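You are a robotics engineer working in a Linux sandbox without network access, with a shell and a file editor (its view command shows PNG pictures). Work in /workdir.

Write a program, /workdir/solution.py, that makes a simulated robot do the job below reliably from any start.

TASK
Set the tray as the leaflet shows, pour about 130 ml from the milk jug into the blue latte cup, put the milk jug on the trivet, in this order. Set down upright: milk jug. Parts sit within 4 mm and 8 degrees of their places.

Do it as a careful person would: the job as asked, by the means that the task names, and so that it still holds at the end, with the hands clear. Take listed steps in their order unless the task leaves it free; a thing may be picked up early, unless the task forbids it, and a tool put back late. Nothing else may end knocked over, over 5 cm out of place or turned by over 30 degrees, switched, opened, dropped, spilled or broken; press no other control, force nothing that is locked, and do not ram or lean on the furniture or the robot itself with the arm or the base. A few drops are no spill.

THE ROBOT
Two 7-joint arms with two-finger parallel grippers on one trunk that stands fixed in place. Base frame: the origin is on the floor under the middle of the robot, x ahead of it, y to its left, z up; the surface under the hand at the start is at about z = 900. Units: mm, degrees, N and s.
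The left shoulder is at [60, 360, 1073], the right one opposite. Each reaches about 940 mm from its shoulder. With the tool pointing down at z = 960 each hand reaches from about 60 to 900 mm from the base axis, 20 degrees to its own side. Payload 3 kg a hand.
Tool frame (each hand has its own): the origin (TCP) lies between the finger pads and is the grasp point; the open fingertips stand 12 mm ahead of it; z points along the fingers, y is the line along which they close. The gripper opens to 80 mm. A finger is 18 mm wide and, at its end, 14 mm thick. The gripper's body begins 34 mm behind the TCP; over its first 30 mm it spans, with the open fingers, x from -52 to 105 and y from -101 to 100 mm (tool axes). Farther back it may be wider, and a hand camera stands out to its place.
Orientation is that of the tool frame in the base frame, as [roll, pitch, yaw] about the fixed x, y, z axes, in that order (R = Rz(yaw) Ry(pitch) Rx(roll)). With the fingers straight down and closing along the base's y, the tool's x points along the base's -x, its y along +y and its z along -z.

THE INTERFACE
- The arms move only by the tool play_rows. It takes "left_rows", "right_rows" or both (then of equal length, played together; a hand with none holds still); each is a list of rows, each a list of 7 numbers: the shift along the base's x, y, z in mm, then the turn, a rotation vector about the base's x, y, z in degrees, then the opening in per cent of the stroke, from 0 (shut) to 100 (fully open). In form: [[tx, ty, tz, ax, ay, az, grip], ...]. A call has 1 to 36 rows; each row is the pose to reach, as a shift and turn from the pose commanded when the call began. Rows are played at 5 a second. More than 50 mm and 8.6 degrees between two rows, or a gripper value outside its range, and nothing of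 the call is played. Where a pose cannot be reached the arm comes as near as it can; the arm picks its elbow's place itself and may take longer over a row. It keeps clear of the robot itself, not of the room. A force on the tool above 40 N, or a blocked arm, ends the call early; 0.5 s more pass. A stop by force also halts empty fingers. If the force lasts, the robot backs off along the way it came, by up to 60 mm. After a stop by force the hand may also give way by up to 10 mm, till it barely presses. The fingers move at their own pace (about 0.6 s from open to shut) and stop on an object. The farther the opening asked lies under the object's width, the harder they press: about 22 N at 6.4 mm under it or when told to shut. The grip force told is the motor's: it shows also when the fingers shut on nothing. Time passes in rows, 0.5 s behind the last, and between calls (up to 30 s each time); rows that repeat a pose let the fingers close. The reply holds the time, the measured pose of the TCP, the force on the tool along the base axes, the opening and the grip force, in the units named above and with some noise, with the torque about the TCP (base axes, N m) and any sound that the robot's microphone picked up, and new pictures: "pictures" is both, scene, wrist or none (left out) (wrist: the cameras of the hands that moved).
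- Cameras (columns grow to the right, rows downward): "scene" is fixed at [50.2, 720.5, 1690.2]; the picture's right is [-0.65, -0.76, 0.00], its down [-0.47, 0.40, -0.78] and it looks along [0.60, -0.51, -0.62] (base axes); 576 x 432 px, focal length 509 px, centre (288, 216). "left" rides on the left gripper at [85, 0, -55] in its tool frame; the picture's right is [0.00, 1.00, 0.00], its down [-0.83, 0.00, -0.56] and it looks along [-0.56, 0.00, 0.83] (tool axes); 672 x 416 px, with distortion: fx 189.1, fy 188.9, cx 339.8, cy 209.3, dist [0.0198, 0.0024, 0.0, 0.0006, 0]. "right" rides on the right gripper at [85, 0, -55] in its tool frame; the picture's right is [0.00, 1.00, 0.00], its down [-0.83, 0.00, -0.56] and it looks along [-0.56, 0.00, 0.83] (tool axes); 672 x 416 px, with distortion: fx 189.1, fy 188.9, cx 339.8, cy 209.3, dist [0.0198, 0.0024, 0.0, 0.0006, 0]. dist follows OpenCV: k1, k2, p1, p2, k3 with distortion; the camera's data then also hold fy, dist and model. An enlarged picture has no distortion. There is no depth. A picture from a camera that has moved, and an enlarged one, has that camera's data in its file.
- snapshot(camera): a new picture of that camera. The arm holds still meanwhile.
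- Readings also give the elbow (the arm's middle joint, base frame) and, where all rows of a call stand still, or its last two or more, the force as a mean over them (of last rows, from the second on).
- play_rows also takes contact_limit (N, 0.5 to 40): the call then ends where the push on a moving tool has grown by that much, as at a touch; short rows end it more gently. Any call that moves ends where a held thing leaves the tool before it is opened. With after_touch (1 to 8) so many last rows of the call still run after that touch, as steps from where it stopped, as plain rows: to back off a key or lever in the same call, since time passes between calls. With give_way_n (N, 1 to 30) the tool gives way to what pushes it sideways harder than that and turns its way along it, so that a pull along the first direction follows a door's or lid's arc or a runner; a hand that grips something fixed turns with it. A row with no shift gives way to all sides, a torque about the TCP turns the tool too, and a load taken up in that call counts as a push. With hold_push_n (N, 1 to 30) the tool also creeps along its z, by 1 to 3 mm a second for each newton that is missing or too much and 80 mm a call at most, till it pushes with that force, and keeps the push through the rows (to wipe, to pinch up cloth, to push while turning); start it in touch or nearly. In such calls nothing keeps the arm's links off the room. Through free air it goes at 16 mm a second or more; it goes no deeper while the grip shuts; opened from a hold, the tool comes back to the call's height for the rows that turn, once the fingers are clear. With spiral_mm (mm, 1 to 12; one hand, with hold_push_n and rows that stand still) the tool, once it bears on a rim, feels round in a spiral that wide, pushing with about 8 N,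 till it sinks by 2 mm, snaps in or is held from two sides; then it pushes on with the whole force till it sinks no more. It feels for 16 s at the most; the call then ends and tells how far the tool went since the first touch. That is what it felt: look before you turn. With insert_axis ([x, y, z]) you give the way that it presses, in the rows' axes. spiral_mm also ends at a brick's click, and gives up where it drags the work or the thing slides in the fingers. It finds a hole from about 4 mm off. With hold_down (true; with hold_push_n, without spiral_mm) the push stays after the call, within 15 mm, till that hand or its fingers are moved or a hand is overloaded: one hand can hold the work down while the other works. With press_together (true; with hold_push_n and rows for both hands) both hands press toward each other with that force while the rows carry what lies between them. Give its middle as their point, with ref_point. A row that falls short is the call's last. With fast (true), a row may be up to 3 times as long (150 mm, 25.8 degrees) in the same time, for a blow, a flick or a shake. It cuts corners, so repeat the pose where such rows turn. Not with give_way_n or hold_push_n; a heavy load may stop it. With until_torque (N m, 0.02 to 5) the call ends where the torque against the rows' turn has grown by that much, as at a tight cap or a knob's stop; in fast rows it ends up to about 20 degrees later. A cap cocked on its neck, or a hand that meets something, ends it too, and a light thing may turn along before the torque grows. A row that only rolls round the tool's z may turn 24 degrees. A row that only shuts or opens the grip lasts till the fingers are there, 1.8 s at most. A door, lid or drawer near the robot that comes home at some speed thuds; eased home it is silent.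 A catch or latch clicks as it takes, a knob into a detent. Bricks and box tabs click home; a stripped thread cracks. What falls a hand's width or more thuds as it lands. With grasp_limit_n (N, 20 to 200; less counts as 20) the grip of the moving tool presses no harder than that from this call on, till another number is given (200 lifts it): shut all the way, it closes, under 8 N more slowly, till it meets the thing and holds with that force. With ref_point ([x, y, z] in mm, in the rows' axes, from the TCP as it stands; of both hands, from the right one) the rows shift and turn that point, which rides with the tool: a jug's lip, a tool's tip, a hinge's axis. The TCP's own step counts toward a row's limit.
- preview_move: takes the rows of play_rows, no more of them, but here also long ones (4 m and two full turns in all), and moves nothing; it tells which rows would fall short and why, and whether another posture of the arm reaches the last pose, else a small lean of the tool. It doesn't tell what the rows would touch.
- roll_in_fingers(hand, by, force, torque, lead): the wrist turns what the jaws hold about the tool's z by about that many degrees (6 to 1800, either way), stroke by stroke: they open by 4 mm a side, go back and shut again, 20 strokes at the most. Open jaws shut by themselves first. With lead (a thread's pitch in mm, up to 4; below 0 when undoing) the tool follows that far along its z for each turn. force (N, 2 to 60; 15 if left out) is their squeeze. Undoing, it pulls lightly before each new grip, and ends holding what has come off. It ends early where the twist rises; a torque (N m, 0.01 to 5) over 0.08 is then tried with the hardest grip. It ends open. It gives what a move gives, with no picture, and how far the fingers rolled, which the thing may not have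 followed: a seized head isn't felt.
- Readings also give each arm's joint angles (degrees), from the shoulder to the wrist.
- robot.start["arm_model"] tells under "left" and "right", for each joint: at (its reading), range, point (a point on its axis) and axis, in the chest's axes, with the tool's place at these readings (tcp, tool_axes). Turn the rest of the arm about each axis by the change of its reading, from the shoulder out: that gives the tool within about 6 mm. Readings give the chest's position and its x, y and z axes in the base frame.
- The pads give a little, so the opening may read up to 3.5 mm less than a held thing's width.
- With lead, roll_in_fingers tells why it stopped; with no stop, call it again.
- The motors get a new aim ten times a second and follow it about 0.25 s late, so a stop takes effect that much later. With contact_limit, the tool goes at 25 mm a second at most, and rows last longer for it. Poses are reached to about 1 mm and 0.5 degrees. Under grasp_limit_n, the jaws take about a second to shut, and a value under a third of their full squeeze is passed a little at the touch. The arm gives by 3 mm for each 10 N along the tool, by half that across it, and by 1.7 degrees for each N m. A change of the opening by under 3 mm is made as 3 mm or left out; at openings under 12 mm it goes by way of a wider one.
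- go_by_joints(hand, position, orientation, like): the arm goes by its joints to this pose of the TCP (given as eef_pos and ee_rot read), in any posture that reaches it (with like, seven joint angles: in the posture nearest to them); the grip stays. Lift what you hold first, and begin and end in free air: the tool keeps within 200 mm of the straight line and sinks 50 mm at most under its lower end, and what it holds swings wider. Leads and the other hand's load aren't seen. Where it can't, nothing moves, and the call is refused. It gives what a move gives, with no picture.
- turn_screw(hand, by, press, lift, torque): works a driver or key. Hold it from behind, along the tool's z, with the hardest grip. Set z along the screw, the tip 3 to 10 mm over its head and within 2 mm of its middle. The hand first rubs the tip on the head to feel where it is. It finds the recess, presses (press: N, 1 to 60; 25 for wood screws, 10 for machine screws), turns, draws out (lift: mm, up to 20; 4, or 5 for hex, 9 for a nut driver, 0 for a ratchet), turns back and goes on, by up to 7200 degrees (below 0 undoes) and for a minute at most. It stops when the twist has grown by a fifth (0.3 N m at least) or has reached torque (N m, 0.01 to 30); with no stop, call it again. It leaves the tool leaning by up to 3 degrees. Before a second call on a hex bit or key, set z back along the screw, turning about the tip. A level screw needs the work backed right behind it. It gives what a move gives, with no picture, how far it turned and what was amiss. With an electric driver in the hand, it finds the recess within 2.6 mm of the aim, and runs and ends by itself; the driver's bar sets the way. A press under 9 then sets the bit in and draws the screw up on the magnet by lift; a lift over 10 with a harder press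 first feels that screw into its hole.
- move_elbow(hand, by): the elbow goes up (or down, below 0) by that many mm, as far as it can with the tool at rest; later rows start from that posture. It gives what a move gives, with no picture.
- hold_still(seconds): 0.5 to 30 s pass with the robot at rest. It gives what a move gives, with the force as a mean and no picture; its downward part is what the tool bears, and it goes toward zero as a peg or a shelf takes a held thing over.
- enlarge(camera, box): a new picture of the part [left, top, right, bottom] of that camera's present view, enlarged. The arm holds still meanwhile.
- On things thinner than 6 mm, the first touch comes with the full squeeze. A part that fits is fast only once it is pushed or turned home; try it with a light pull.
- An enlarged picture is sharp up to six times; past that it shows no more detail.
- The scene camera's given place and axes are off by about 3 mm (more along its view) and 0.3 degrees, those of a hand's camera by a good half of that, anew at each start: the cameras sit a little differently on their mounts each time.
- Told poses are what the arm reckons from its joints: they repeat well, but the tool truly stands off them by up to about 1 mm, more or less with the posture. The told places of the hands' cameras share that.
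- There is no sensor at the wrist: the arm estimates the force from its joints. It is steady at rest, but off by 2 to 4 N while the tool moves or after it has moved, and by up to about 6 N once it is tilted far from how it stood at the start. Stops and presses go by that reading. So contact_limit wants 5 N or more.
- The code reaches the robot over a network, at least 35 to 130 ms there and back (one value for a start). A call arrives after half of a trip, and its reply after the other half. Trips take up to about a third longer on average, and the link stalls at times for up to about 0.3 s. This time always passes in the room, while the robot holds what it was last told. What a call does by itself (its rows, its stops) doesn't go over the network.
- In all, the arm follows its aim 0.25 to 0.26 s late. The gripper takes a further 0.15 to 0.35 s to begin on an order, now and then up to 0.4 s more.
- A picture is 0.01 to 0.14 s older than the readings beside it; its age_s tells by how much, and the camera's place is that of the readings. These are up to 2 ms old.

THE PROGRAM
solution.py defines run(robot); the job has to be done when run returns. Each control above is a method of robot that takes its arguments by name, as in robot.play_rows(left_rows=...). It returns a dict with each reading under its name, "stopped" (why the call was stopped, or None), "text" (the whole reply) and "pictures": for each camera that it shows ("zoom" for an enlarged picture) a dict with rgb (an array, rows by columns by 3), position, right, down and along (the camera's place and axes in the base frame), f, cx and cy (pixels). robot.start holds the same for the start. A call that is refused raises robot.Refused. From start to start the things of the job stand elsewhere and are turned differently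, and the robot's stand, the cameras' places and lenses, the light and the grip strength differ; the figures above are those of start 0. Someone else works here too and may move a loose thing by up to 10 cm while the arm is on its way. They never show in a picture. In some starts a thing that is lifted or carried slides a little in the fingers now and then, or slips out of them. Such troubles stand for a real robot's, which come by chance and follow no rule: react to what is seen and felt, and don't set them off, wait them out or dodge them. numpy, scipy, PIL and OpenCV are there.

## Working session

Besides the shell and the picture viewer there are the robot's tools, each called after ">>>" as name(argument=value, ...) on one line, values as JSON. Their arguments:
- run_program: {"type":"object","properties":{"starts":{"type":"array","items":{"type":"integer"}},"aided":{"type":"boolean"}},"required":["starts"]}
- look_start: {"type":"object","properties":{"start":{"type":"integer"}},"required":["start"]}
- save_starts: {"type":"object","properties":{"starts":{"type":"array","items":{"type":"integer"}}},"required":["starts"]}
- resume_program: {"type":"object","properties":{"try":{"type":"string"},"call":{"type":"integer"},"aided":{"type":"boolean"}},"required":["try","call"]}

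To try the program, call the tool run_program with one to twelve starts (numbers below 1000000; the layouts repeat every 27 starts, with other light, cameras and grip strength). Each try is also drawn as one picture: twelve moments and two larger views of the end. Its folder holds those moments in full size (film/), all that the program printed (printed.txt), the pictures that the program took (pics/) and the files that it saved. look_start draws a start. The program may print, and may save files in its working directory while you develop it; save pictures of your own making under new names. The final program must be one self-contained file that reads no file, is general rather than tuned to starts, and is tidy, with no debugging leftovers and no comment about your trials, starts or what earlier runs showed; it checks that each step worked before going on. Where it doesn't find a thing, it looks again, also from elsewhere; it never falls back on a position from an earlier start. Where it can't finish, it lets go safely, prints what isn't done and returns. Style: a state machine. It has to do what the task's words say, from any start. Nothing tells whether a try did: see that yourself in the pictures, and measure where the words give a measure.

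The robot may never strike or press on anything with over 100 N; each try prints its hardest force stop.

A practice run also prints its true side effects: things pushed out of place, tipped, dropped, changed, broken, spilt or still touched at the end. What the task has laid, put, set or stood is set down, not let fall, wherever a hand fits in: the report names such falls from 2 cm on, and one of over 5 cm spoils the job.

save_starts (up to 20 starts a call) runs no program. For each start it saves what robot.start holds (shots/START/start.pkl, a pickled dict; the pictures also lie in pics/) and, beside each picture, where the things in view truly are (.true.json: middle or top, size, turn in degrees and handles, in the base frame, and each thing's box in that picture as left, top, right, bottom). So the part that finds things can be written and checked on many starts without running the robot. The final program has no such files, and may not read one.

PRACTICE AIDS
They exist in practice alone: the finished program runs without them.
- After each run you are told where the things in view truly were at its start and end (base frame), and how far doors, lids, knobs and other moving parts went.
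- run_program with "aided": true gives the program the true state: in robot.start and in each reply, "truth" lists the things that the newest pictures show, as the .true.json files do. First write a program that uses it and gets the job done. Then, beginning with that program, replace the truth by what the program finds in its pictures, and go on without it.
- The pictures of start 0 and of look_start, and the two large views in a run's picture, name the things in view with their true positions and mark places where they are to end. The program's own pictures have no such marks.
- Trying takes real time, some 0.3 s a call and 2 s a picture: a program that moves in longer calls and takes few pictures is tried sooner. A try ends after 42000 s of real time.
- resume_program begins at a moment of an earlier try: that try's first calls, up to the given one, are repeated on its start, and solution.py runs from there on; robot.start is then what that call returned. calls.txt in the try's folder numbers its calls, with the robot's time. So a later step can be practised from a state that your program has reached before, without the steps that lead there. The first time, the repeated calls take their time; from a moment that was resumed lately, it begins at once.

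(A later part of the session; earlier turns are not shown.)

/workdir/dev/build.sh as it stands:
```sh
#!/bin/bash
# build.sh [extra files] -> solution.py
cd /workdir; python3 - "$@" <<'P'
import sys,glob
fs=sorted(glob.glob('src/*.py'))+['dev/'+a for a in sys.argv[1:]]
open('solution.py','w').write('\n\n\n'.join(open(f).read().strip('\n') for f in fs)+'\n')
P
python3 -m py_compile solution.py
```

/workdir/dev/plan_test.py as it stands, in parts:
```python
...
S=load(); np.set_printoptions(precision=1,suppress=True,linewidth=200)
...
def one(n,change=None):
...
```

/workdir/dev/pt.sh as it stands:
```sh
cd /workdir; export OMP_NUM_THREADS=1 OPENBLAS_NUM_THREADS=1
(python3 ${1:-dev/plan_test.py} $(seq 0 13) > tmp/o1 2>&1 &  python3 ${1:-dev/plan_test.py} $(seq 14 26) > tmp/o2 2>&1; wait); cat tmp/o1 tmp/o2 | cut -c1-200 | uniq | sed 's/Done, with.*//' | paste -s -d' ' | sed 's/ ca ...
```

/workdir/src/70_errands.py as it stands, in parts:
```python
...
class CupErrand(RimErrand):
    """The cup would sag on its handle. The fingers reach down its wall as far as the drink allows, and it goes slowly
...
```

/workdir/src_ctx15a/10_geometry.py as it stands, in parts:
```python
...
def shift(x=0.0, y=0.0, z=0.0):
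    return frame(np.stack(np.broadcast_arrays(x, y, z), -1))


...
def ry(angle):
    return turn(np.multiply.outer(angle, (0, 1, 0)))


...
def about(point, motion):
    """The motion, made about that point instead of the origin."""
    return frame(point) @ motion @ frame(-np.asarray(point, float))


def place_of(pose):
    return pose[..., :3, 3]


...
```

```bash
cd /workdir && bash dev/build.sh; for s in 10 12; do echo == $s; awk '/LOOSENED/{p=1} p' runs/050_start$s/dev.txt | cut -c1-150 | head -60; done; grep -h "LOOSENED" runs/050_start*/dev.txt | cut -c1-120
```

```text
== 10
243  367.9   LOOSENED at 70 rows [88. 82. 75. 71.] k 2 z 37 o 3.4 F [1.0, 1.5, 0.0]
244  367.9   #118 track cup l True 0.29/0.00/0.80/0.26 moved 19.3 err [1.9 0.2 0.6] tilt 1.3/2 yaw -6.4 held o=3.4
244  367.9 SETBACK the blue latte cup has shifted in the fingers 
244  367.9 recover cup left o 3.4 q [-26   6  35 129  32  36  74]
245  367.9   #119 track cup l True 0.79/0.26/0.78/0.25 moved 0.0 err [1.9 0.2 0.6] tilt 1.3/2 yaw -6.4 held o=3.4
245  367.9 search cup left o 3.4 q [-26   6  35 129  32  36  74]
245  367.9 carry cup left o 3.4 q [-26   6  35 129  32  36  74]
246  371.8   TRUTH MOVED saucer [597.0, 254.0, 931.0] [592.0, 255.0, 921.0] yaw -45.0 -44.0 tilt 0
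247  371.8   #120 track cup l True 0.69/0.21/0.81/0.28 moved 5.5 err [1.5 0.8 0.3] tilt 3.0/3 yaw -6.4 held o=3.4
247  371.8 SETBACK the blue latte cup has shifted in the fingers 
247  371.8 recover cup left o 3.4 q [-26   1  34 130  35  40  72]
248  371.8   #121 track cup l True 0.78/0.26/0.79/0.27 moved 0.1 err [1.6 0.6 0.3] tilt 3.1/3 yaw -6.4 held o=3.4
248  371.8 search cup left o 3.4 q [-26   1  34 130  35  40  72]
248  371.8 carry cup left o 3.4 q [-26   1  34 130  35  40  72]
250  375.4   #122 track cup l True 0.81/0.27/0.82/0.28 moved 1.0 err [ 1.2 -0.1  0.7] tilt 2.3/2 yaw -5.5 held o=3.4
252  377.9   #123 track cup l True 0.83/0.28/0.84/0.29 moved 0.4 err [1.8 0.1 0.4] tilt 1.1/1 yaw -5.8 held o=3.4
254  380.0   #124 track cup l True 0.83/0.28/0.85/0.29 moved 0.3 err [ 1.4 -0.3 -0.1] tilt 0.5/0 yaw -5.8 held o=3.4
254  380.0 set_down cup left o 3.4 q [-25 -10  32 141  46  43  58]
257  384.9   #126 track tray lr True 0.77/0.22/0.77/0.22 moved 0.4 err [ 0.2 -0.5 -0.4] tilt 0.0/0 yaw -0.1 
259  384.9   #128 track saucer lr True 0.84/0.29/0.83/0.28 moved 1.8 err [ 0.1 -0.4  0.6] tilt 0.1/0 
261  384.9   #130 track cup lr True 0.83/0.25/0.84/0.25 moved 0.6 err [ 1.5 -0.3  0.8] tilt 0.8/1 yaw -5.8 held o=3.4
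261  384.9   placed saucer True [0.9 0.5 0.  0.1] TRUE [-0.  -0.6 -0.5] yaw 0.0 tilt 0
264  395.5   stopped: stopped in row 2 (left hand): the force on the tool changed by as much as was asked; the commanded pose now lies on the row's li
266  398.5 check cup left o 34.4 q [-26 -15  28 142  46  48  56]
268  398.5   #132 track tray lr True 0.78/0.25/0.79/0.25 moved 0.1 err [ 0.3 -0.6 -0.3] tilt 0.1/0 yaw -0.1 
270  398.5   #134 track cup lr True 0.81/0.38/0.79/0.39 moved 1.4 err [2.3 0.1 0.4] tilt 0.1/0 yaw -6.1 
270  398.5   placed cup True [1.2 0.1 0.  0.1] TRUE [-1.4 -1.1  0. ] yaw 6.0 tilt 0
270  398.5 inspect inspection
274  409.2   #136 track tray lr True 0.76/0.30/0.76/0.30 moved 0.4 err [ 0.6 -0.3 -0.2] tilt 0.1/0 yaw -0.1 
276  409.2   #138 track saucer lr True 0.81/0.35/0.81/0.35 moved 0.1 err [ 0.3 -0.2  0.8] tilt 0.1/0 
278  409.2   #140 track green lr True 0.73/0.40/0.73/0.40 moved 1.4 err [ 0.4 -0.1  0. ] tilt 0.6/0 
280  409.2   #142 track biscuit lr True 0.78/0.50/0.79/0.51 moved 0.9 err [ 0.5 -0.1  0. ] tilt 0.1/0 
282  409.2   #144 track blue lr True 0.75/0.45/0.75/0.45 moved 0.2 err [ 0.1 -0.3  0.9] tilt 1.0/0 
284  409.2   #146 track lump lr True 0.79/0.51/0.79/0.51 moved 0.6 err [0.8 0.1 0.1] tilt 1.4/0 yaw 0.9 
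286  409.2   #148 track spoon lr True 0.78/0.50/0.78/0.50 moved 1.2 err [ 0.9 -0.7 -1. ] tilt 0.0/0 yaw 0.3 
288  409.2   #150 track cup lr True 0.76/0.48/0.75/0.47 moved 0.5 err [0.3 0.  0.9] tilt 0.1/0 yaw -0.3 
288  409.2   placed saucer True [1.1 0.5 0.  0.1] TRUE [-0.  -0.6 -0.5] yaw 0.0 tilt 0
288  409.2   placed green True [0.3 0.2 0.  0.6] TRUE [0.6 0.2 0. ] yaw 0.0 tilt 0
288  409.2   placed biscuit True [2.1 0.6 0.  0.1] TRUE [-1.  -2.   0.5] yaw 0.0 tilt 0
288  409.2   placed blue True [0.7 0.6 0.  1. ] TRUE [ 0.6  0.9 -0.5] yaw 0.0 tilt 0
288  409.2   placed lump True [1.6 0.  0.9 1.4] TRUE [-1.  -2.   0.5] yaw 0.0 tilt 0
288  409.2   placed spoon True [0.6 0.8 2.4 0. ] TRUE [ 0.1 -0.4  0. ] yaw 2.0 tilt 0
288  409.2   placed cup True [1.2 0.4 5.8 0.1] TRUE [-1.4 -1.1  0. ] yaw 6.0 tilt 0
288  409.2 end cpu 177
== 12
233  352.7   LOOSENED at 106 rows [111. 107. 103.  97.  94.] k 0 z 32 o 3.6 F [6.0, -1.9, -1.5]
234  352.7   #112 track cup l True 0.26/-0.02/0.62/0.27 moved 20.4 err [ 0.3 -1.2  0.9] tilt 2.9/3 yaw -1.9 held o=3.6
234  352.7 SETBACK the blue latte cup has shifted in the fingers 
234  352.7 recover cup left o 3.6 q [  2   7   8 127   7  31 -64]
235  352.7   #113 track cup l True 0.63/0.28/0.63/0.28 moved 0.1 err [ 0.2 -1.2 -0.1] tilt 2.8/3 yaw -1.9 held o=3.6
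235  352.7 search cup left o 3.6 q [  2   7   8 127   7  31 -64]
235  352.7 carry cup left o 3.6 q [  2   7   8 127   7  31 -64]
237  356.5   #114 track cup l True 0.31/0.02/0.59/0.24 moved 9.9 err [ 0.  -0.9  1.2] tilt 5.8/6 yaw -2.5 held o=3.6
237  356.5 SETBACK the blue latte cup has shifted in the fingers 
237  356.5 recover cup left o 3.6 q [  2   3   7 129   8  34 -66]
238  356.5   #115 track cup l True 0.60/0.25/0.59/0.25 moved 0.7 err [-0.5 -0.8  1.3] tilt 6.0/6 yaw -2.5 held o=3.6
238  356.5 search cup left o 3.6 q [  2   3   7 129   8  34 -66]
238  356.5 carry cup left o 3.6 q [  2   3   7 129   8  34 -66]
240  360.4   #116 track cup l True 0.60/0.25/0.61/0.26 moved 1.5 err [-0.9 -0.7  1.5] tilt 5.4/5 yaw -2.1 held o=3.6
242  363.0   #117 track cup l True 0.61/0.26/0.62/0.27 moved 1.1 err [-1.9 -0.8  1.3] tilt 4.7/4 yaw -2.4 held o=3.8
244  365.6   #118 track cup l True 0.59/0.25/0.60/0.25 moved 1.8 err [-2.3 -1.1  1.7] tilt 3.9/3 yaw -2.6 held o=3.8
244  365.6 SETBACK the blue latte cup has shifted in the fingers 
244  365.6 recover cup left o 3.8 q [  2  -9   6 144  11  28 -76]
245  365.6   #119 track cup l True 0.60/0.26/0.60/0.26 moved 1.0 err [-1.5 -1.3  1.4] tilt 3.7/3 yaw -2.5 held o=3.8
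248  379.2   stopped: stopped in row 3 (left hand): the force on the tool changed by as much as was asked; the commanded pose now lies on the row's li
250  382.2 search cup left o 33.8 q [  4  15   4 113  -8  32 -46]
256  392.2   #123 spot cup True 0.60* 0.02! 0.00! | 0.68* err [-1.3 -0.7  2. ] tilt 0.2/0 yaw -0.4 cpu 9.1
256  392.2 approach cup left o 33.8 q [ -5   6   1  83   0  92 -94]
260  418.9   #124 track cup l True 0.69/0.41/0.69/0.41 moved 1.6 err [-0.6 -1.1  0.5] tilt 0.3/0 yaw -0.8 
262  421.2   #125 track cup l True 0.76/0.31/0.78/0.32 moved 0.4 err [-0.4 -1.2  0.7] tilt 0.2/0 yaw -0.8 
262  421.2 take cup left o 33.8 q [ -1  20   6 108  10  40 101]
267  428.6   #126 track cup l True 0.69/0.21/0.68/0.20 moved 0.5 err [-0.9 -0.7  0.6] tilt 0.3/0 yaw 0.3 held o=5.6
267  428.6 carry cup left o 5.6 q [  0  25   6 106  10  36 101]
269  431.4   #127 track cup l True 0.69/0.20/0.70/0.21 moved 0.3 err [-0.9 -0.7  0.2] tilt 0.3/0 yaw 0.8 held o=5.6
271  433.8   #128 track cup l True 0.67/0.19/0.71/0.21 moved 0.4 err [-0.9 -0.2  0.2] tilt 0.3/1 yaw 1.0 held o=5.6
273  436.3   #129 track cup l True 0.71/0.21/0.71/0.22 moved 0.3 err [-0.8 -0.3  0.1] tilt 0.4/1 yaw 1.1 held o=5.6
275  438.9   #130 track cup l True 0.70/0.21/0.70/0.21 moved 0.4 err [-0.8 -0.5  0.3] tilt 0.2/0 yaw 0.5 held o=5.6
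277  441.7   #131 track cup l True 0.74/0.23/0.71/0.22 moved 0.5 err [-0.2  0.   0.4] tilt 0.1/0 yaw 0.6 held o=5.6
279  444.2   #132 track cup l True 0.73/0.23/0.71/0.22 moved 0.3 err [-0.2 -0.1  0.8] tilt 0.3/1 yaw 0.7 held o=5.6
281  446.8   #133 track cup l True 0.70/0.21/0.70/0.21 moved 0.3 err [-1.  -0.8  0.4] tilt 0.3/1 yaw 0.2 held o=5.6
283  449.2   #134 track cup l True 0.71/0.21/0.71/0.21 moved 0.4 err [-0.1 -0.3  0.2] tilt 0.3/1 yaw 0.9 held o=5.6
285  451.6   #135 track cup l True 0.65/0.19/0.65/0.19 moved 0.8 err [-0.7  0.  -0.1] tilt 0.2/1 yaw 0.4 held o=5.6
287  454.0   #136 track cup l True 0.75/0.24/0.74/0.23 moved 0.6 err [-0.9 -0.2  0.2] tilt 0.3/1 yaw 0.5 held o=5.6
287  454.0 set_down cup left o 5.6 q [ -4  -6   8 142  22  37  70]
290  459.0   #138 track tray lr True 0.64/0.13/0.66/0.14 moved 0.9 err [-0.3  0.8 -0.1] tilt 0.1/0 yaw 0.5 
292  459.0   #140 track saucer lr True 0.79/0.28/0.79/0.27 moved 1.8 err [-0.5 -0.7  0.5] tilt 0.2/0 
294  459.0   #142 track cup lr True 0.77/0.18/0.77/0.18 moved 0.3 err [-0.4  0.2  0.1] tilt 0.3/1 yaw 0.5 held o=5.6
294  459.0   placed saucer True [1.3 0.1 0.  0.2] TRUE [-1.  -1.8 -0.5] yaw 0.0 tilt 0
297  470.2   stopped: stopped in row 2 (left hand): the force on the tool changed by as much as was asked; the commanded pose now lies on the row's li
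299  473.3 check cup left o 34.4 q [ -5 -11   7 142  21  42  70]
301  473.3   #144 track tray lr True 0.68/0.16/0.68/0.16 moved 0.3 err [-0.3  0.8 -0.4] tilt 0.2/0 yaw 0.5 
303  473.3   #146 track cup lr True 0.82/0.31/0.83/0.31 moved 1.2 err [-0.5 -0.3  0.4] tilt 0.1/0 yaw 0.5 
303  473.3   placed cup True [1.  0.3 0.  0.1] TRUE [-0.4 -1.4  0. ] yaw 0.0 tilt 0
303  473.3 inspect inspection
307  483.7   #148 track tray lr True 0.74/0.28/0.74/0.28 moved 1.1 err [-0.4 -0.2  0.1] tilt 0.1/0 yaw 0.2 
309  483.7   #150 track saucer lr True 0.81/0.35/0.81/0.35 moved 0.8 err [-0.2 -1.1  1. ] tilt 0.1/0 
311  483.7   #152 track green lr True 0.71/0.40/0.72/0.40 moved 1.6 err [-0.7 -0.7  0.8] tilt 0.6/0 
313  483.7   #154 track biscuit lr True 0.80/0.52/0.81/0.53 moved 1.6 err [-0.5 -0.3  1. ] tilt 0.2/0 
315  483.7   #156 track blue lr True 0.75/0.45/0.75/0.45 moved 0.8 err [-0.5 -0.5  1.6] tilt 1.0/0 
317  483.7   #158 track lump lr True 0.78/0.50/0.78/0.50 moved 0.8 err [-0.2 -0.2  1.2] tilt 1.1/0 yaw 1.2 
319  483.7   #160 track spoon lr True 0.77/0.49/0.78/0.50 moved 0.5 err [-0.3 -0.3  0.4] tilt 0.2/0 yaw -0.2 
321  483.7   #162 track cup lr True 0.76/0.48/0.76/0.48 moved 0.2 err [-0.  -0.7  1.5] tilt 0.1/0 yaw -0.3 
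321  483.7   placed saucer True [1.3 0.5 0.  0.1] TRUE [-1.  -1.8 -0.5] yaw 0.0 tilt 0
321  483.7   placed green True [0.6 0.8 0.  0.6] TRUE [-1.2  0.7  0. ] yaw 0.0 tilt 0
321  483.7   placed biscuit True [1.9 1.1 0.  0.2] TRUE [-1.  -1.   0.5] yaw 0.0 tilt 0
243  367.9   LOOSENED at 70 rows [88. 82. 75. 71.] k 2 z 37 o 3.4 F [1.0, 1.5, 0.0]
235  355.6   LOOSENED at 106 rows [118. 117. 112. 109. 106. 103.] k 2 z 29 o 4.4 F [-1.6, 1.1, -1.3]
233  352.7   LOOSENED at 106 rows [111. 107. 103.  97.  94.] k 0 z 32 o 3.6 F [6.0, -1.9, -1.5]
260  411.5   LOOSENED at 82 rows [100.  95.  89.  84.  81.] k 2 z 38 o 4.9 F [0.2, -1.0, 0.3]
238  340.8   LOOSENED at 82 rows [87. 82. 76. 71. 67.] k 0 z 37 o 5.3 F [0.6, -0.5, -0.1]
252  380.8   LOOSENED at 106 rows [119. 117. 110. 106. 105.] k 2 z 30 o 5.5 F [-1.9, -2.5, -1.0]
```

```bash
cd /workdir && for s in 26 9; do echo == $s; awk '/ take saucer/{p=1} /placed saucer/{if(p){print; exit}} p' runs/050_start$s/dev.txt | cut -c1-150 | head -40; done; grep -h "saucer" runs/03[78]_start*/printed.txt runs/04[145]_start*/printed.txt | cut -c1-100 | sort | uniq -c
```

```text
== 26
 59  102.6 take saucer right o 21.1 q [  3  37  12  84  19  69 -26]
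 63  108.6   TRUTH MOVED saucer [675.0, -81.0, 920.0] [675.0, -78.0, 921.0] yaw -90.0 -92.0 tilt 0
 64  109.8   stopped: stopped in row 5 (right hand): the held thing left the tool; the commanded pose is now the measured one
 64  109.8 SETBACK the right arm was stopped: stopped in row 5 (right hand): the held thing left the tool; the commanded pose is now the measured one 
 64  109.8 recover saucer right o 0.0 q [  2  38  13  84  21  69 -27]
 65  109.8   #45 track saucer r False 0.22/-0.04/0.32/0.02 moved 0.0 err [ 15.1 -32.  -37.2] tilt 43.9/0 held o=0.0
 69  116.4 search saucer right o 23.9 q [  0  37  13  80  20  75 -27]
 75  123.1   #49 spot saucer True 0.77* 0.14! 0.13! | 0.76* err [0.6 0.9 0.5] tilt 0.2/0 cpu 1.7
 75  123.1 approach saucer right o 23.9 q [ 2  5  4 82  0 93  6]
 79  132.6   #50 track saucer r True 0.76/0.48/0.76/0.48 moved 0.6 err [0.7 0.3 0.5] tilt 0.4/0 
 81  135.0   #51 track saucer r True 0.70/0.38/0.71/0.39 moved 0.4 err [0.5 0.2 0.8] tilt 0.3/0 
 84  137.6   #52 track saucer r True 0.68/0.35/0.67/0.35 moved 0.2 err [0.4 0.2 0.7] tilt 0.4/0 
 84  137.6 take saucer right o 21.1 q [  3  35  13  88  20  65 -22]
 89  147.5   #53 track saucer r True 0.81/0.36/0.81/0.36 moved 5.3 err [0.3 0.5 0.3] tilt 21.0/21 held o=0.7
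 89  147.5 carry saucer right o 0.7 q [ -7  38  21  82  36  80 -27]
 91  149.7   #54 track saucer r True 0.81/0.35/0.80/0.35 moved 0.5 err [0.5 0.2 0.4] tilt 20.8/21 held o=0.7
 93  151.7   #55 track saucer r True 0.79/0.35/0.80/0.35 moved 0.9 err [ 0.1 -0.1 -0.1] tilt 21.0/21 held o=0.7
 95  153.8   #56 track saucer r True 0.79/0.35/0.80/0.36 moved 0.3 err [-0.1  0.3  0.5] tilt 21.1/21 held o=0.7
 97  155.8   #57 track saucer r True 0.78/0.34/0.79/0.35 moved 1.1 err [0.5 0.6 0.4] tilt 20.6/21 held o=0.7
 99  158.1   #58 track saucer r True 0.78/0.35/0.79/0.35 moved 0.9 err [-0.1  0.6  0.1] tilt 20.9/21 held o=0.7
101  160.3   #59 track saucer r True 0.76/0.33/0.76/0.32 moved 2.2 err [ 0.5 -1.   1.2] tilt 20.6/20 held o=0.7
101  160.3 set_down saucer right o 0.7 q [25 48 26 72 39 46  1]
104  163.4   #61 track tray lr True 0.65/0.20/0.65/0.20 moved 1.1 err [ 0.7  0.4 -0.7] tilt 0.3/0 yaw 0.4 
106  163.4   #63 track saucer lr True 0.78/0.42/0.78/0.41 moved 1.7 err [ 0.6  1.  -0.4] tilt 20.6/21 held o=0.7
113  182.2 check saucer right o 23.9 q [35 48 11 66 20 57 19]
115  182.2   #65 track tray lr True 0.66/0.24/0.66/0.24 moved 0.3 err [ 0.7  0.7 -0.5] tilt 0.3/0 yaw 0.4 
117  182.2   #67 track saucer lr True 0.75/0.45/0.75/0.45 moved 1.1 err [0.6 0.5 0.6] tilt 0.3/0 
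117  182.2   placed saucer True [0.8 0.6 0.  0.3] TRUE [-1.  -0.4 -0.5] yaw 0.0 tilt 0
== 9
 61   99.5 take saucer right o 20.9 q [ -2  32   4  90  17  77 -49]
 65  104.7   TRUTH MOVED saucer [630.0, -227.0, 920.0] [626.0, -209.0, 921.0] yaw -94.0 -111.0 tilt 1
 65  104.7   stopped: stopped in row 3 (right hand): the held thing left the tool; the commanded pose is now the measured one
 67  109.5   #47 track saucer r False 0.24/-0.02/0.29/0.04 moved 0.0 err [ -0.3 -14.7  46.6] tilt 22.2/0 held o=0.0
 67  109.5 SETBACK the latte saucer is not in the fingers 
 67  109.5 recover saucer right o 0.0 q [ -9  41   9  73  29 105 -47]
 68  109.5   #48 track saucer r False 0.11/-0.02/0.27/0.03 moved 0.0 err [ -0.3 -14.7  46.6] tilt 22.2/0 held o=0.0
 71  115.3 search saucer right o 24.0 q [ -9  41   9  73  29 105 -47]
 77  123.4   #52 spot saucer True 0.78* 0.20! | 0.77* err [-0.9  0.5 -0.2] tilt 0.0/0 cpu 1.3
 77  123.4 approach saucer right o 24.0 q [-8 -7  2 96  0 90 -7]
 81  133.0   #53 track saucer r True 0.73/0.45/0.74/0.46 moved 1.2 err [ 0.1 -0.1  0.2] tilt 0.3/0 
 83  135.4   #54 track saucer r True 0.68/0.36/0.69/0.37 moved 0.7 err [ 0.4 -0.5  0.6] tilt 0.1/0 
 85  137.2   #55 track saucer r True 0.65/0.33/0.64/0.32 moved 0.5 err [ 0.2 -0.1  0.9] tilt 0.1/0 
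 85  137.2 take saucer right o 21.1 q [ -4  32  10  91  15  76 -47]
 91  147.7   #56 track saucer r True 0.73/0.30/0.78/0.34 moved 1.7 err [ 3.5 -2.9  2.1] tilt 23.0/23 held o=0.7
 91  147.7 carry saucer right o 0.7 q [-11  40  14  75  26 102 -46]
 93  150.0   #57 track saucer r True 0.77/0.33/0.78/0.35 moved 0.6 err [ 2.7 -3.3  1.4] tilt 22.7/22 held o=1.0
 95  152.1   #58 track saucer r True 0.79/0.34/0.79/0.35 moved 0.5 err [ 2.8 -2.8  2. ] tilt 22.9/23 held o=1.0
 97  154.2   #59 track saucer r True 0.79/0.34/0.79/0.35 moved 0.3 err [ 2.3 -3.2  2.1] tilt 22.4/22 held o=1.0
 99  156.3   #60 track saucer r True 0.77/0.33/0.78/0.34 moved 0.3 err [ 2.  -3.6  2.1] tilt 22.5/22 held o=1.0
101  158.3   #61 track saucer r True 0.76/0.33/0.78/0.34 moved 0.3 err [ 2.4 -3.7  1.4] tilt 22.2/22 held o=1.0
103  160.7   #62 track saucer r True 0.75/0.33/0.77/0.34 moved 1.1 err [ 1.5 -4.5  2.4] tilt 22.9/23 held o=1.0
105  162.7   #63 track saucer r True 0.75/0.32/0.76/0.33 moved 0.7 err [ 2.5 -4.2  1.7] tilt 22.6/22 held o=1.0
107  164.8   #64 track saucer r True 0.76/0.32/0.76/0.33 moved 0.2 err [ 1.9 -3.4  1.1] tilt 22.8/23 held o=1.0
107  164.8 set_down saucer right o 1.0 q [  9  28  26 100  47  60 -22]
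110  167.4   #66 track tray lr True 0.68/0.22/0.68/0.22 moved 1.3 err [-0.2 -0.2 -0.2] tilt 0.2/0 yaw -0.5 
112  167.4   #68 track saucer lr True 0.81/0.44/0.77/0.41 moved 3.7 err [ 0.3 -0.8  0.6] tilt 22.6/23 held o=1.0
118  184.8 check saucer right o 24.0 q [ 18  25  17 101  26  54  -9]
120  184.8   #70 track tray lr True 0.68/0.24/0.68/0.24 moved 0.2 err [-0.3 -0.1 -0.3] tilt 0.3/0 yaw -0.5 
122  184.8   #72 track saucer lr True 0.75/0.46/0.76/0.46 moved 0.8 err [-0.1 -0.6  0.3] tilt 0.1/0 
122  184.8   placed saucer True [0.7 0.1 0.  0.1] TRUE [-1.1  0.1 -0.5] yaw 0.0 tilt 0
      2 latte saucer: the latte saucer doesn't sit right
      5 latte saucer: the latte saucer is not where it was
      1 latte saucer: the latte saucer leaves no room for that grasp
      2 latte saucer: the left arm was stopped: stopped in row 4 (left hand): the held thing left the tool; 
      1 latte saucer: the left arm was stopped: stopped in row 6 (left hand): the held thing left the tool; 
      2 latte saucer: the right arm was stopped: stopped in row 4 (right hand): the held thing left the tool
      2 latte saucer: the right arm was stopped: stopped in row 5 (right hand): the held thing left the tool
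      1 latte saucer: the right arm was stopped: stopped in row 6 (right hand): the held thing left the tool
      1 latte saucer: the right arm was stopped: stopped in row 8 (right hand): the held thing left the tool
      5 latte saucer: the saucer has shifted in the fingers
      3 latte saucer: the saucer sags in the fingers
```

```bash
cd /workdir && cat dev/plan_test.py; cat runs/03[78]_start*/printed.txt runs/04[145]_start*/printed.txt | grep -v "^Done" | cut -c1-110 | sed 's/row [0-9]*/row N/' | sort | uniq -c | sort -rn
```

```text
# whole state machine on a kinematic fake, vision replaced by truth
import sys,time; sys.path.insert(0,'/workdir/dev')
from fake import *
S=load(); np.set_printoptions(precision=1,suppress=True,linewidth=200)
SIZE_Z={S.TRAY:16,'crockery board':19,S.TRIVET:8,S.SAUCER:21,S.BISCUIT_DISH:22,S.SUGAR_DISH:19,S.BISCUIT:19,S.SUGAR:16,S.SPOON:8,S.CUP:65,S.JUG:110}
OFFX={S.CUP:17.5,S.JUG:9}; BOARD='crockery board'
WID={S.SAUCER:2,S.BISCUIT_DISH:56.6,S.SUGAR_DISH:46.7,S.BISCUIT:30.8,S.SUGAR:15,S.SPOON:8.9,S.CUP:4.9,S.JUG:2.9}
def true_pose(t,d=None):
    n=t['name']; T=S.frame(t['centre']); tilt=t['tilt'] if n!=S.SUGAR else abs(S.wrapped(t['tilt'],90))
    if tilt>1 and d is not None: T=T@S.turn(np.cross(S.UP,d)*tilt)
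    return T@S.rz(t['yaw'] if n!=S.TRIVET else 0)@S.shift(-OFFX.get(n,0),0,-SIZE_Z[n]/2)
def truth(T):
    B=true_pose(T[BOARD]) if BOARD in T else true_pose(T[S.SPOON])@S.shift(41,82,0); P={}
    for n in S.SHAPES:
        l=S.apply(S.inverse(B),S.vec(T[n]['centre'])[None])[0]; k=int(abs(l[1])-120>abs(l[0])-155); P[n]=true_pose(T[n],B[:3,k]*np.sign(l[k]))
    j=T[S.JUG]['centre']; pb=T.get('power button',{'centre':(j[0]+137,j[1]+188)})['centre']
    return P,S.shift(pb[0],pb[1],900)
WHY=[]; _kc=S.crowding
def crowding(solids,points,radius=0.0):
    c=_kc(solids,points,radius)
    if np.isinf(c) and V>1:
        for s in solids:
            if np.isinf(_kc([s],points,radius)):
                g=s.gap(points).min(1)-radius; WHY.append(f"r{radius} solid {S.place_of(s.pose).round()} {s.half.round()} ends {g[0]:.0f} {g[-1]:.0f} min {g.min():.0f}@{g.argmin()}"); break
    return c
S.crowding=crowding
class F2(Fake):
    def play_rows(s,**k):
        r=super().play_rows(**k); s.calls+=1
        for h in('left','right'):
            if h+'_rows' in k and s.job.errand and s.job.errand.shut and s.job.errand.arm.side==h:
                e=s.job.errand; s.r[h+'_opening']=17.9 if isinstance(e,S.JugTurning) else WID[e.name]; s.r[h+'_grip_force']=10
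        return dict(s.r)
    def go_by_joints(s,hand,position,orientation,like):
        P=S.frame(position,S.Rotation.from_euler('xyz',orientation,degrees=True).as_matrix()); s.relaxed+=1
        H,_=s.K[hand].track(S.vec(like),np.array([[P]*4])); s.set(hand,H[0,-1]); return dict(s.r)
    def move_elbow(s,hand,by):
        K=s.K[hand]; q=np.array(s.r[hand+'_joint angles']); P=K.forward(q[None])[0][0]
        for _ in range(200):
            pose,pts,ax=K.forward(q[None]); J=np.concatenate([np.cross(ax,S.place_of(pose)[:,None]-pts)/300,ax],2)[0]
            n=np.linalg.svd(J.T)[2][-1]; d=K.forward((q+n*.5)[None])[1][0,3,2]-pts[0,3,2]
            if abs(d)<0.1: break
            q=K.track(q+n*np.sign(d),P[None,None])[0][0,0]
        s.set(hand,q); return dict(s.r)
def one(n,change=None):
    r=F2(S,n); r.calls=r.relaxed=0; P,M=truth(r.T); out=[]
    if change: change(P)
    S.Camera.view=lambda s,*p:None; S.Camera.calibrate=lambda s,a,c:None
    def spot(s,name,*a):
        if name not in s.room.poses: s.room.note(name,P[name])
        return True
    S.Scout.spot=spot; S.Scout.track=lambda s,*a:True
    def sm(s,g): s.room.machine=M; return True
    S.Scout.spot_machine=sm
    def crumbs(s):
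        v=S.place_of(M)+(-34,-447,0)-S.place_of(s.room.poses[S.TRIVET]); return S.place_of(s.room.poses[S.TRIVET])+S.unit(v)*57 if S.length(v)<88 else None
    S.Scout.crumbs=crumbs
    def measure(s,find_cup=False):
        s.milk=max(s.milk,8.5*(s.tilt-55)+(10 if find_cup and s.milk else 0)); return r.r['time_s']
    S.Pourer.measure=measure
    job=r.job=S.Service(r); ap=job.approach
    def approach():
        e=job.errand; t=S.tilt_of(e.pick(e.resting_pose(),e.grasp)@S.EMPTY); out.append(f"{e.arm.side[0]}{t:.0f}"); return ap()
    job.approach=approach
    post=S.Scout.post
    def p2(s,arm,eye,pts):
        ok=post(s,arm,eye,pts); d=S.length(S.place_of(arm.pose@arm.camera.mount)-eye)
        if not ok or d>(100 if V else 170): out.append(f"[{arm.side[0]} post {ok} {d:.0f}]")
        return ok
    S.Scout.post=p2
    t0=time.time(); print(n,end=' ')
    try: job.run()
    finally: S.Scout.post=post
    print('   ',*out,'hd',job.pourer.heading,'strain %.1f'%r.worst,'calls',r.calls,'relax',r.relaxed,'t %.0f'%r.r['time_s'],'cpu %.0f'%(time.time()-t0),flush=True)
    return job
V=0
if __name__=='__main__':
    for n in sys.argv[1:]: one(int(n))
     19 blue latte cup: can't find the blue latte cup
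     15 blue latte cup: there is no way to the place of the blue latte cup
      6 latte saucer: the right arm was stopped: stopped in row N (right hand): the held thing left the tool; the comm
      5 sugar lump: the sugar lump is not where it was
      5 milk jug: there is no way to take the milk jug
      5 latte saucer: the saucer has shifted in the fingers
      5 latte saucer: the latte saucer is not where it was
      4 sugar lump: the sugar lump doesn't sit right
      3 trivet: there is no way to take the trivet
      3 milk jug: can't find the milk jug
      3 latte spoon: the latte spoon is not where it was
      3 latte spoon: the latte spoon doesn't sit right
      3 latte saucer: the saucer sags in the fingers
      3 latte saucer: the left arm was stopped: stopped in row N (left hand): the held thing left the tool; the comman
      3 Not done: the blue latte cup is not in its place; the milk jug is not in its place; the milk is not poured
      2 sugar lump: the right arm was stopped: stopped in row N (right hand): the held thing left the tool; the comman
      2 sugar dish: the right arm was stopped: stopped in row N (right hand): the held thing left the tool; the comman
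      2 milk jug: the milk jug is not where it was
      2 latte saucer: the latte saucer doesn't sit right
      1 trivet: the trivet is not where it was
      1 sugar lump: the sugar lump is not in the fingers
      1 sugar dish: the sugar dish is not where it was
      1 milk jug: the milk jug doesn't sit right
      1 milk jug: the left arm has no way out
      1 milk jug: only 123 ml are in the cup
      1 milk jug: only 122 ml are in the cup
      1 milk jug: only 121 ml are in the cup
      1 milk jug: only 119 ml are in the cup
      1 latte spoon: there is no way to take the latte spoon
      1 latte spoon: the right arm was stopped: stopped in row N (right hand): the held thing left the tool; the comma
      1 latte saucer: the latte saucer leaves no room for that grasp
      1 blue latte cup: there is no way to take the blue latte cup
      1 blue latte cup: the right arm was stopped: stopped in row N (right hand): the held thing left the tool; the co
      1 blue latte cup: the right arm was stopped: stopped in row N (right hand): the held thing left the tool; the c
      1 blue latte cup: the left arm was stopped: stopped in row N (left hand): the held thing left the tool; the comm
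      1 blue latte cup: the left arm fell short
      1 biscuit dish: the right arm was stopped: stopped in row N (right hand): the held thing left the tool; the comm
      1 almond biscuit: there is no way to take the almond biscuit
      1 almond biscuit: the left arm was stopped: stopped in row N (left hand): the held thing left the tool; the comm
      1 almond biscuit: the almond biscuit is not where it was
      1 Not done: the milk jug is not in its place
```

```bash
cd /workdir && export OMP_NUM_THREADS=1 OPENBLAS_NUM_THREADS=1 && cat > tmp/u1.py <<'E'
import sys; sys.path.insert(0,'/workdir/dev')
from plan_test import *
_c=S.CupErrand.carry; left=[1]
def carry(s):
    _c(s)
    if left[0]:
        left[0]=0; P=s.room.poses[S.SAUCER]; s.room.poses[S.SAUCER]=S.about(S.place_of(P)+(30,0,0),S.ry(9))@S.shift(7,0,0)@P
S.CupErrand.carry=carry
for n in sys.argv[1:]:
    left[0]=1; one(int(n))
E
timeout 575 bash dev/pt.sh tmp/u1.py | sed 's/blue latte cup: the latte saucer is not where it was/U/'
```

```text
0 U r26 r0 r2 r0 r0 r0 r26 r17 r26 r0 r88 hd -20.0 strain 0.3
1 U l26 [r post True 230] r0 r0 l0 l0 l0 l26 r17 l26 l0 r88 hd -10.0 strain 0.3
2 biscuit dish: the left arm has no way out U latte saucer: there is no way to the latte saucer r26 r0 r0 r1 r0 l0 r0 r37 r18 r17 r37 r0 r88 hd 0.0 strain 0.2
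3 U r26 r27 r3 r30 l0 l0 r26 r17 r26 r0 r0 r88 hd -5.0 strain 0.2
4 U r26 r0 r0 r0 l0 l0 r37 r17 r37 r15 r0 r88 hd -10.0 strain 0.7
5 U milk jug: the left arm has no way out l26 [r post True 230] r12 r12 r31 l0 l0 l26 l24 l26 l0 r88 hd -15.0 strain 0.6
6 U r26 l0 r0 r28 r0 r0 r37 r17 r37 r0 r88 hd -15.0 strain 0.2
7 U r26 r0 r6 r0 r0 r0 r26 r17 r26 r0 r0 r88 hd -20.0 strain 0.3
8 U r26 r0 r0 r0 r15 r0 l26 l19 l26 l0 r88 hd -15.0 strain 0.7
9 U r26 r0 r0 r0 r0 r0 r26 r18 r26 r15 r0 r88 hd -15.0 strain 0.2
10 U r26 r4 r0 r36 r0 l0 l26 r17 l26 r30 l0 r88 hd -15.0 strain 0.7
11 U r26 r0 r1 r9 r0 l0 r26 r17 r26 r0 r0 r88 hd -10.0 strain 0.2
12 U r26 r0 r0 r0 l0 l0 l16 l20 l16 r30 l0 r88 hd -15.0 strain 0.3
13 U r17 r25 r0 r0 r0 l0 l26 r17 l26 l42 r0 r88 hd -10.0 strain 0.7
14 U milk jug: the left arm has no way out l26 [r post True 251] r12 r12 r5 l0 l0 l26 l25 l26 l42 l0 r88 hd -10.0 strain 0.7
15 U r26 r22 r12 r0 r0 r0 r26 r17 r26 r0 r88 hd -15.0 strain 0.2
16 U l26 [r post True 255] r8 l12 l0 l12 r0 l26 l20 l26 r42 l0 r88 hd -15.0 strain 1.0
17 U l26 r0 l6 r0 r0 l0 l26 r17 l26 l0 r88 hd -15.0 strain 0.5
18 U l26 r0 r0 l0 r0 l0 l26 r17 l26 r30 r0 r88 hd -10.0 strain 0.7
19 U r26 r0 r0 l0 r16 l0 r26 r17 r26 r0 r0 r88 hd -10.0 strain 0.2
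20 U r26 r0 r5 r0 r0 l0 l26 r17 l26 r30 l0 r88 hd -15.0 strain 0.7
21 U l26 r0 r2 r44 r0 r0 l26 r17 l26 r15 r0 r88 hd -10.0 strain 0.4
22 U r26 l0 r0 r0 l0 l0 r26 r17 r26 r0 r0 r88 hd -10.0 strain 0.3
23 U r26 r0 r0 r0 r0 l0 l26 l19 l26 r42 l0 r88 hd -15.0 strain 0.9
24 U r26 r0 r0 r0 l0 l0 r26 r17 r26 r0 r88 hd -10.0 strain 0.6
25 U r26 r19 r0 r0 r0 l0 l26 r17 l26 r30 r0 r88 hd -10.0 strain 0.6
26 U r26 r0 r0 l40 l0 l0 l26 l20 l26 r42 l0 r88 hd -15.0 strain inf
```

```bash
cd /workdir && export OMP_NUM_THREADS=1 OPENBLAS_NUM_THREADS=1 && (timeout 570 python3 dev/mc.py 0 2 > tmp/m1 2>&1 & timeout 570 python3 dev/mc.py 2 4 > tmp/m2 2>&1; wait); cat tmp/m1 tmp/m2 | cut -c1-3 | sort | uniq -c; grep -h BAD tmp/m1 tmp/m2 | cut -c1-400; awk 'length>120{print FILENAME": "FNR}' src/*.py; python3 -m pyflakes solution.py 2>&1 | head
```

```text
     52 OK 
python3.13: No module named pyflakes
```

```bash
cd /workdir && cp -r src src_ctx16a && bash dev/build.sh && grep -c "" solution.py && grep -n "truth\|pickle\|open(" solution.py; md5sum solution.py
```

```text
2351
b334a7d9657313cc38410fd95269abc8  solution.py
```

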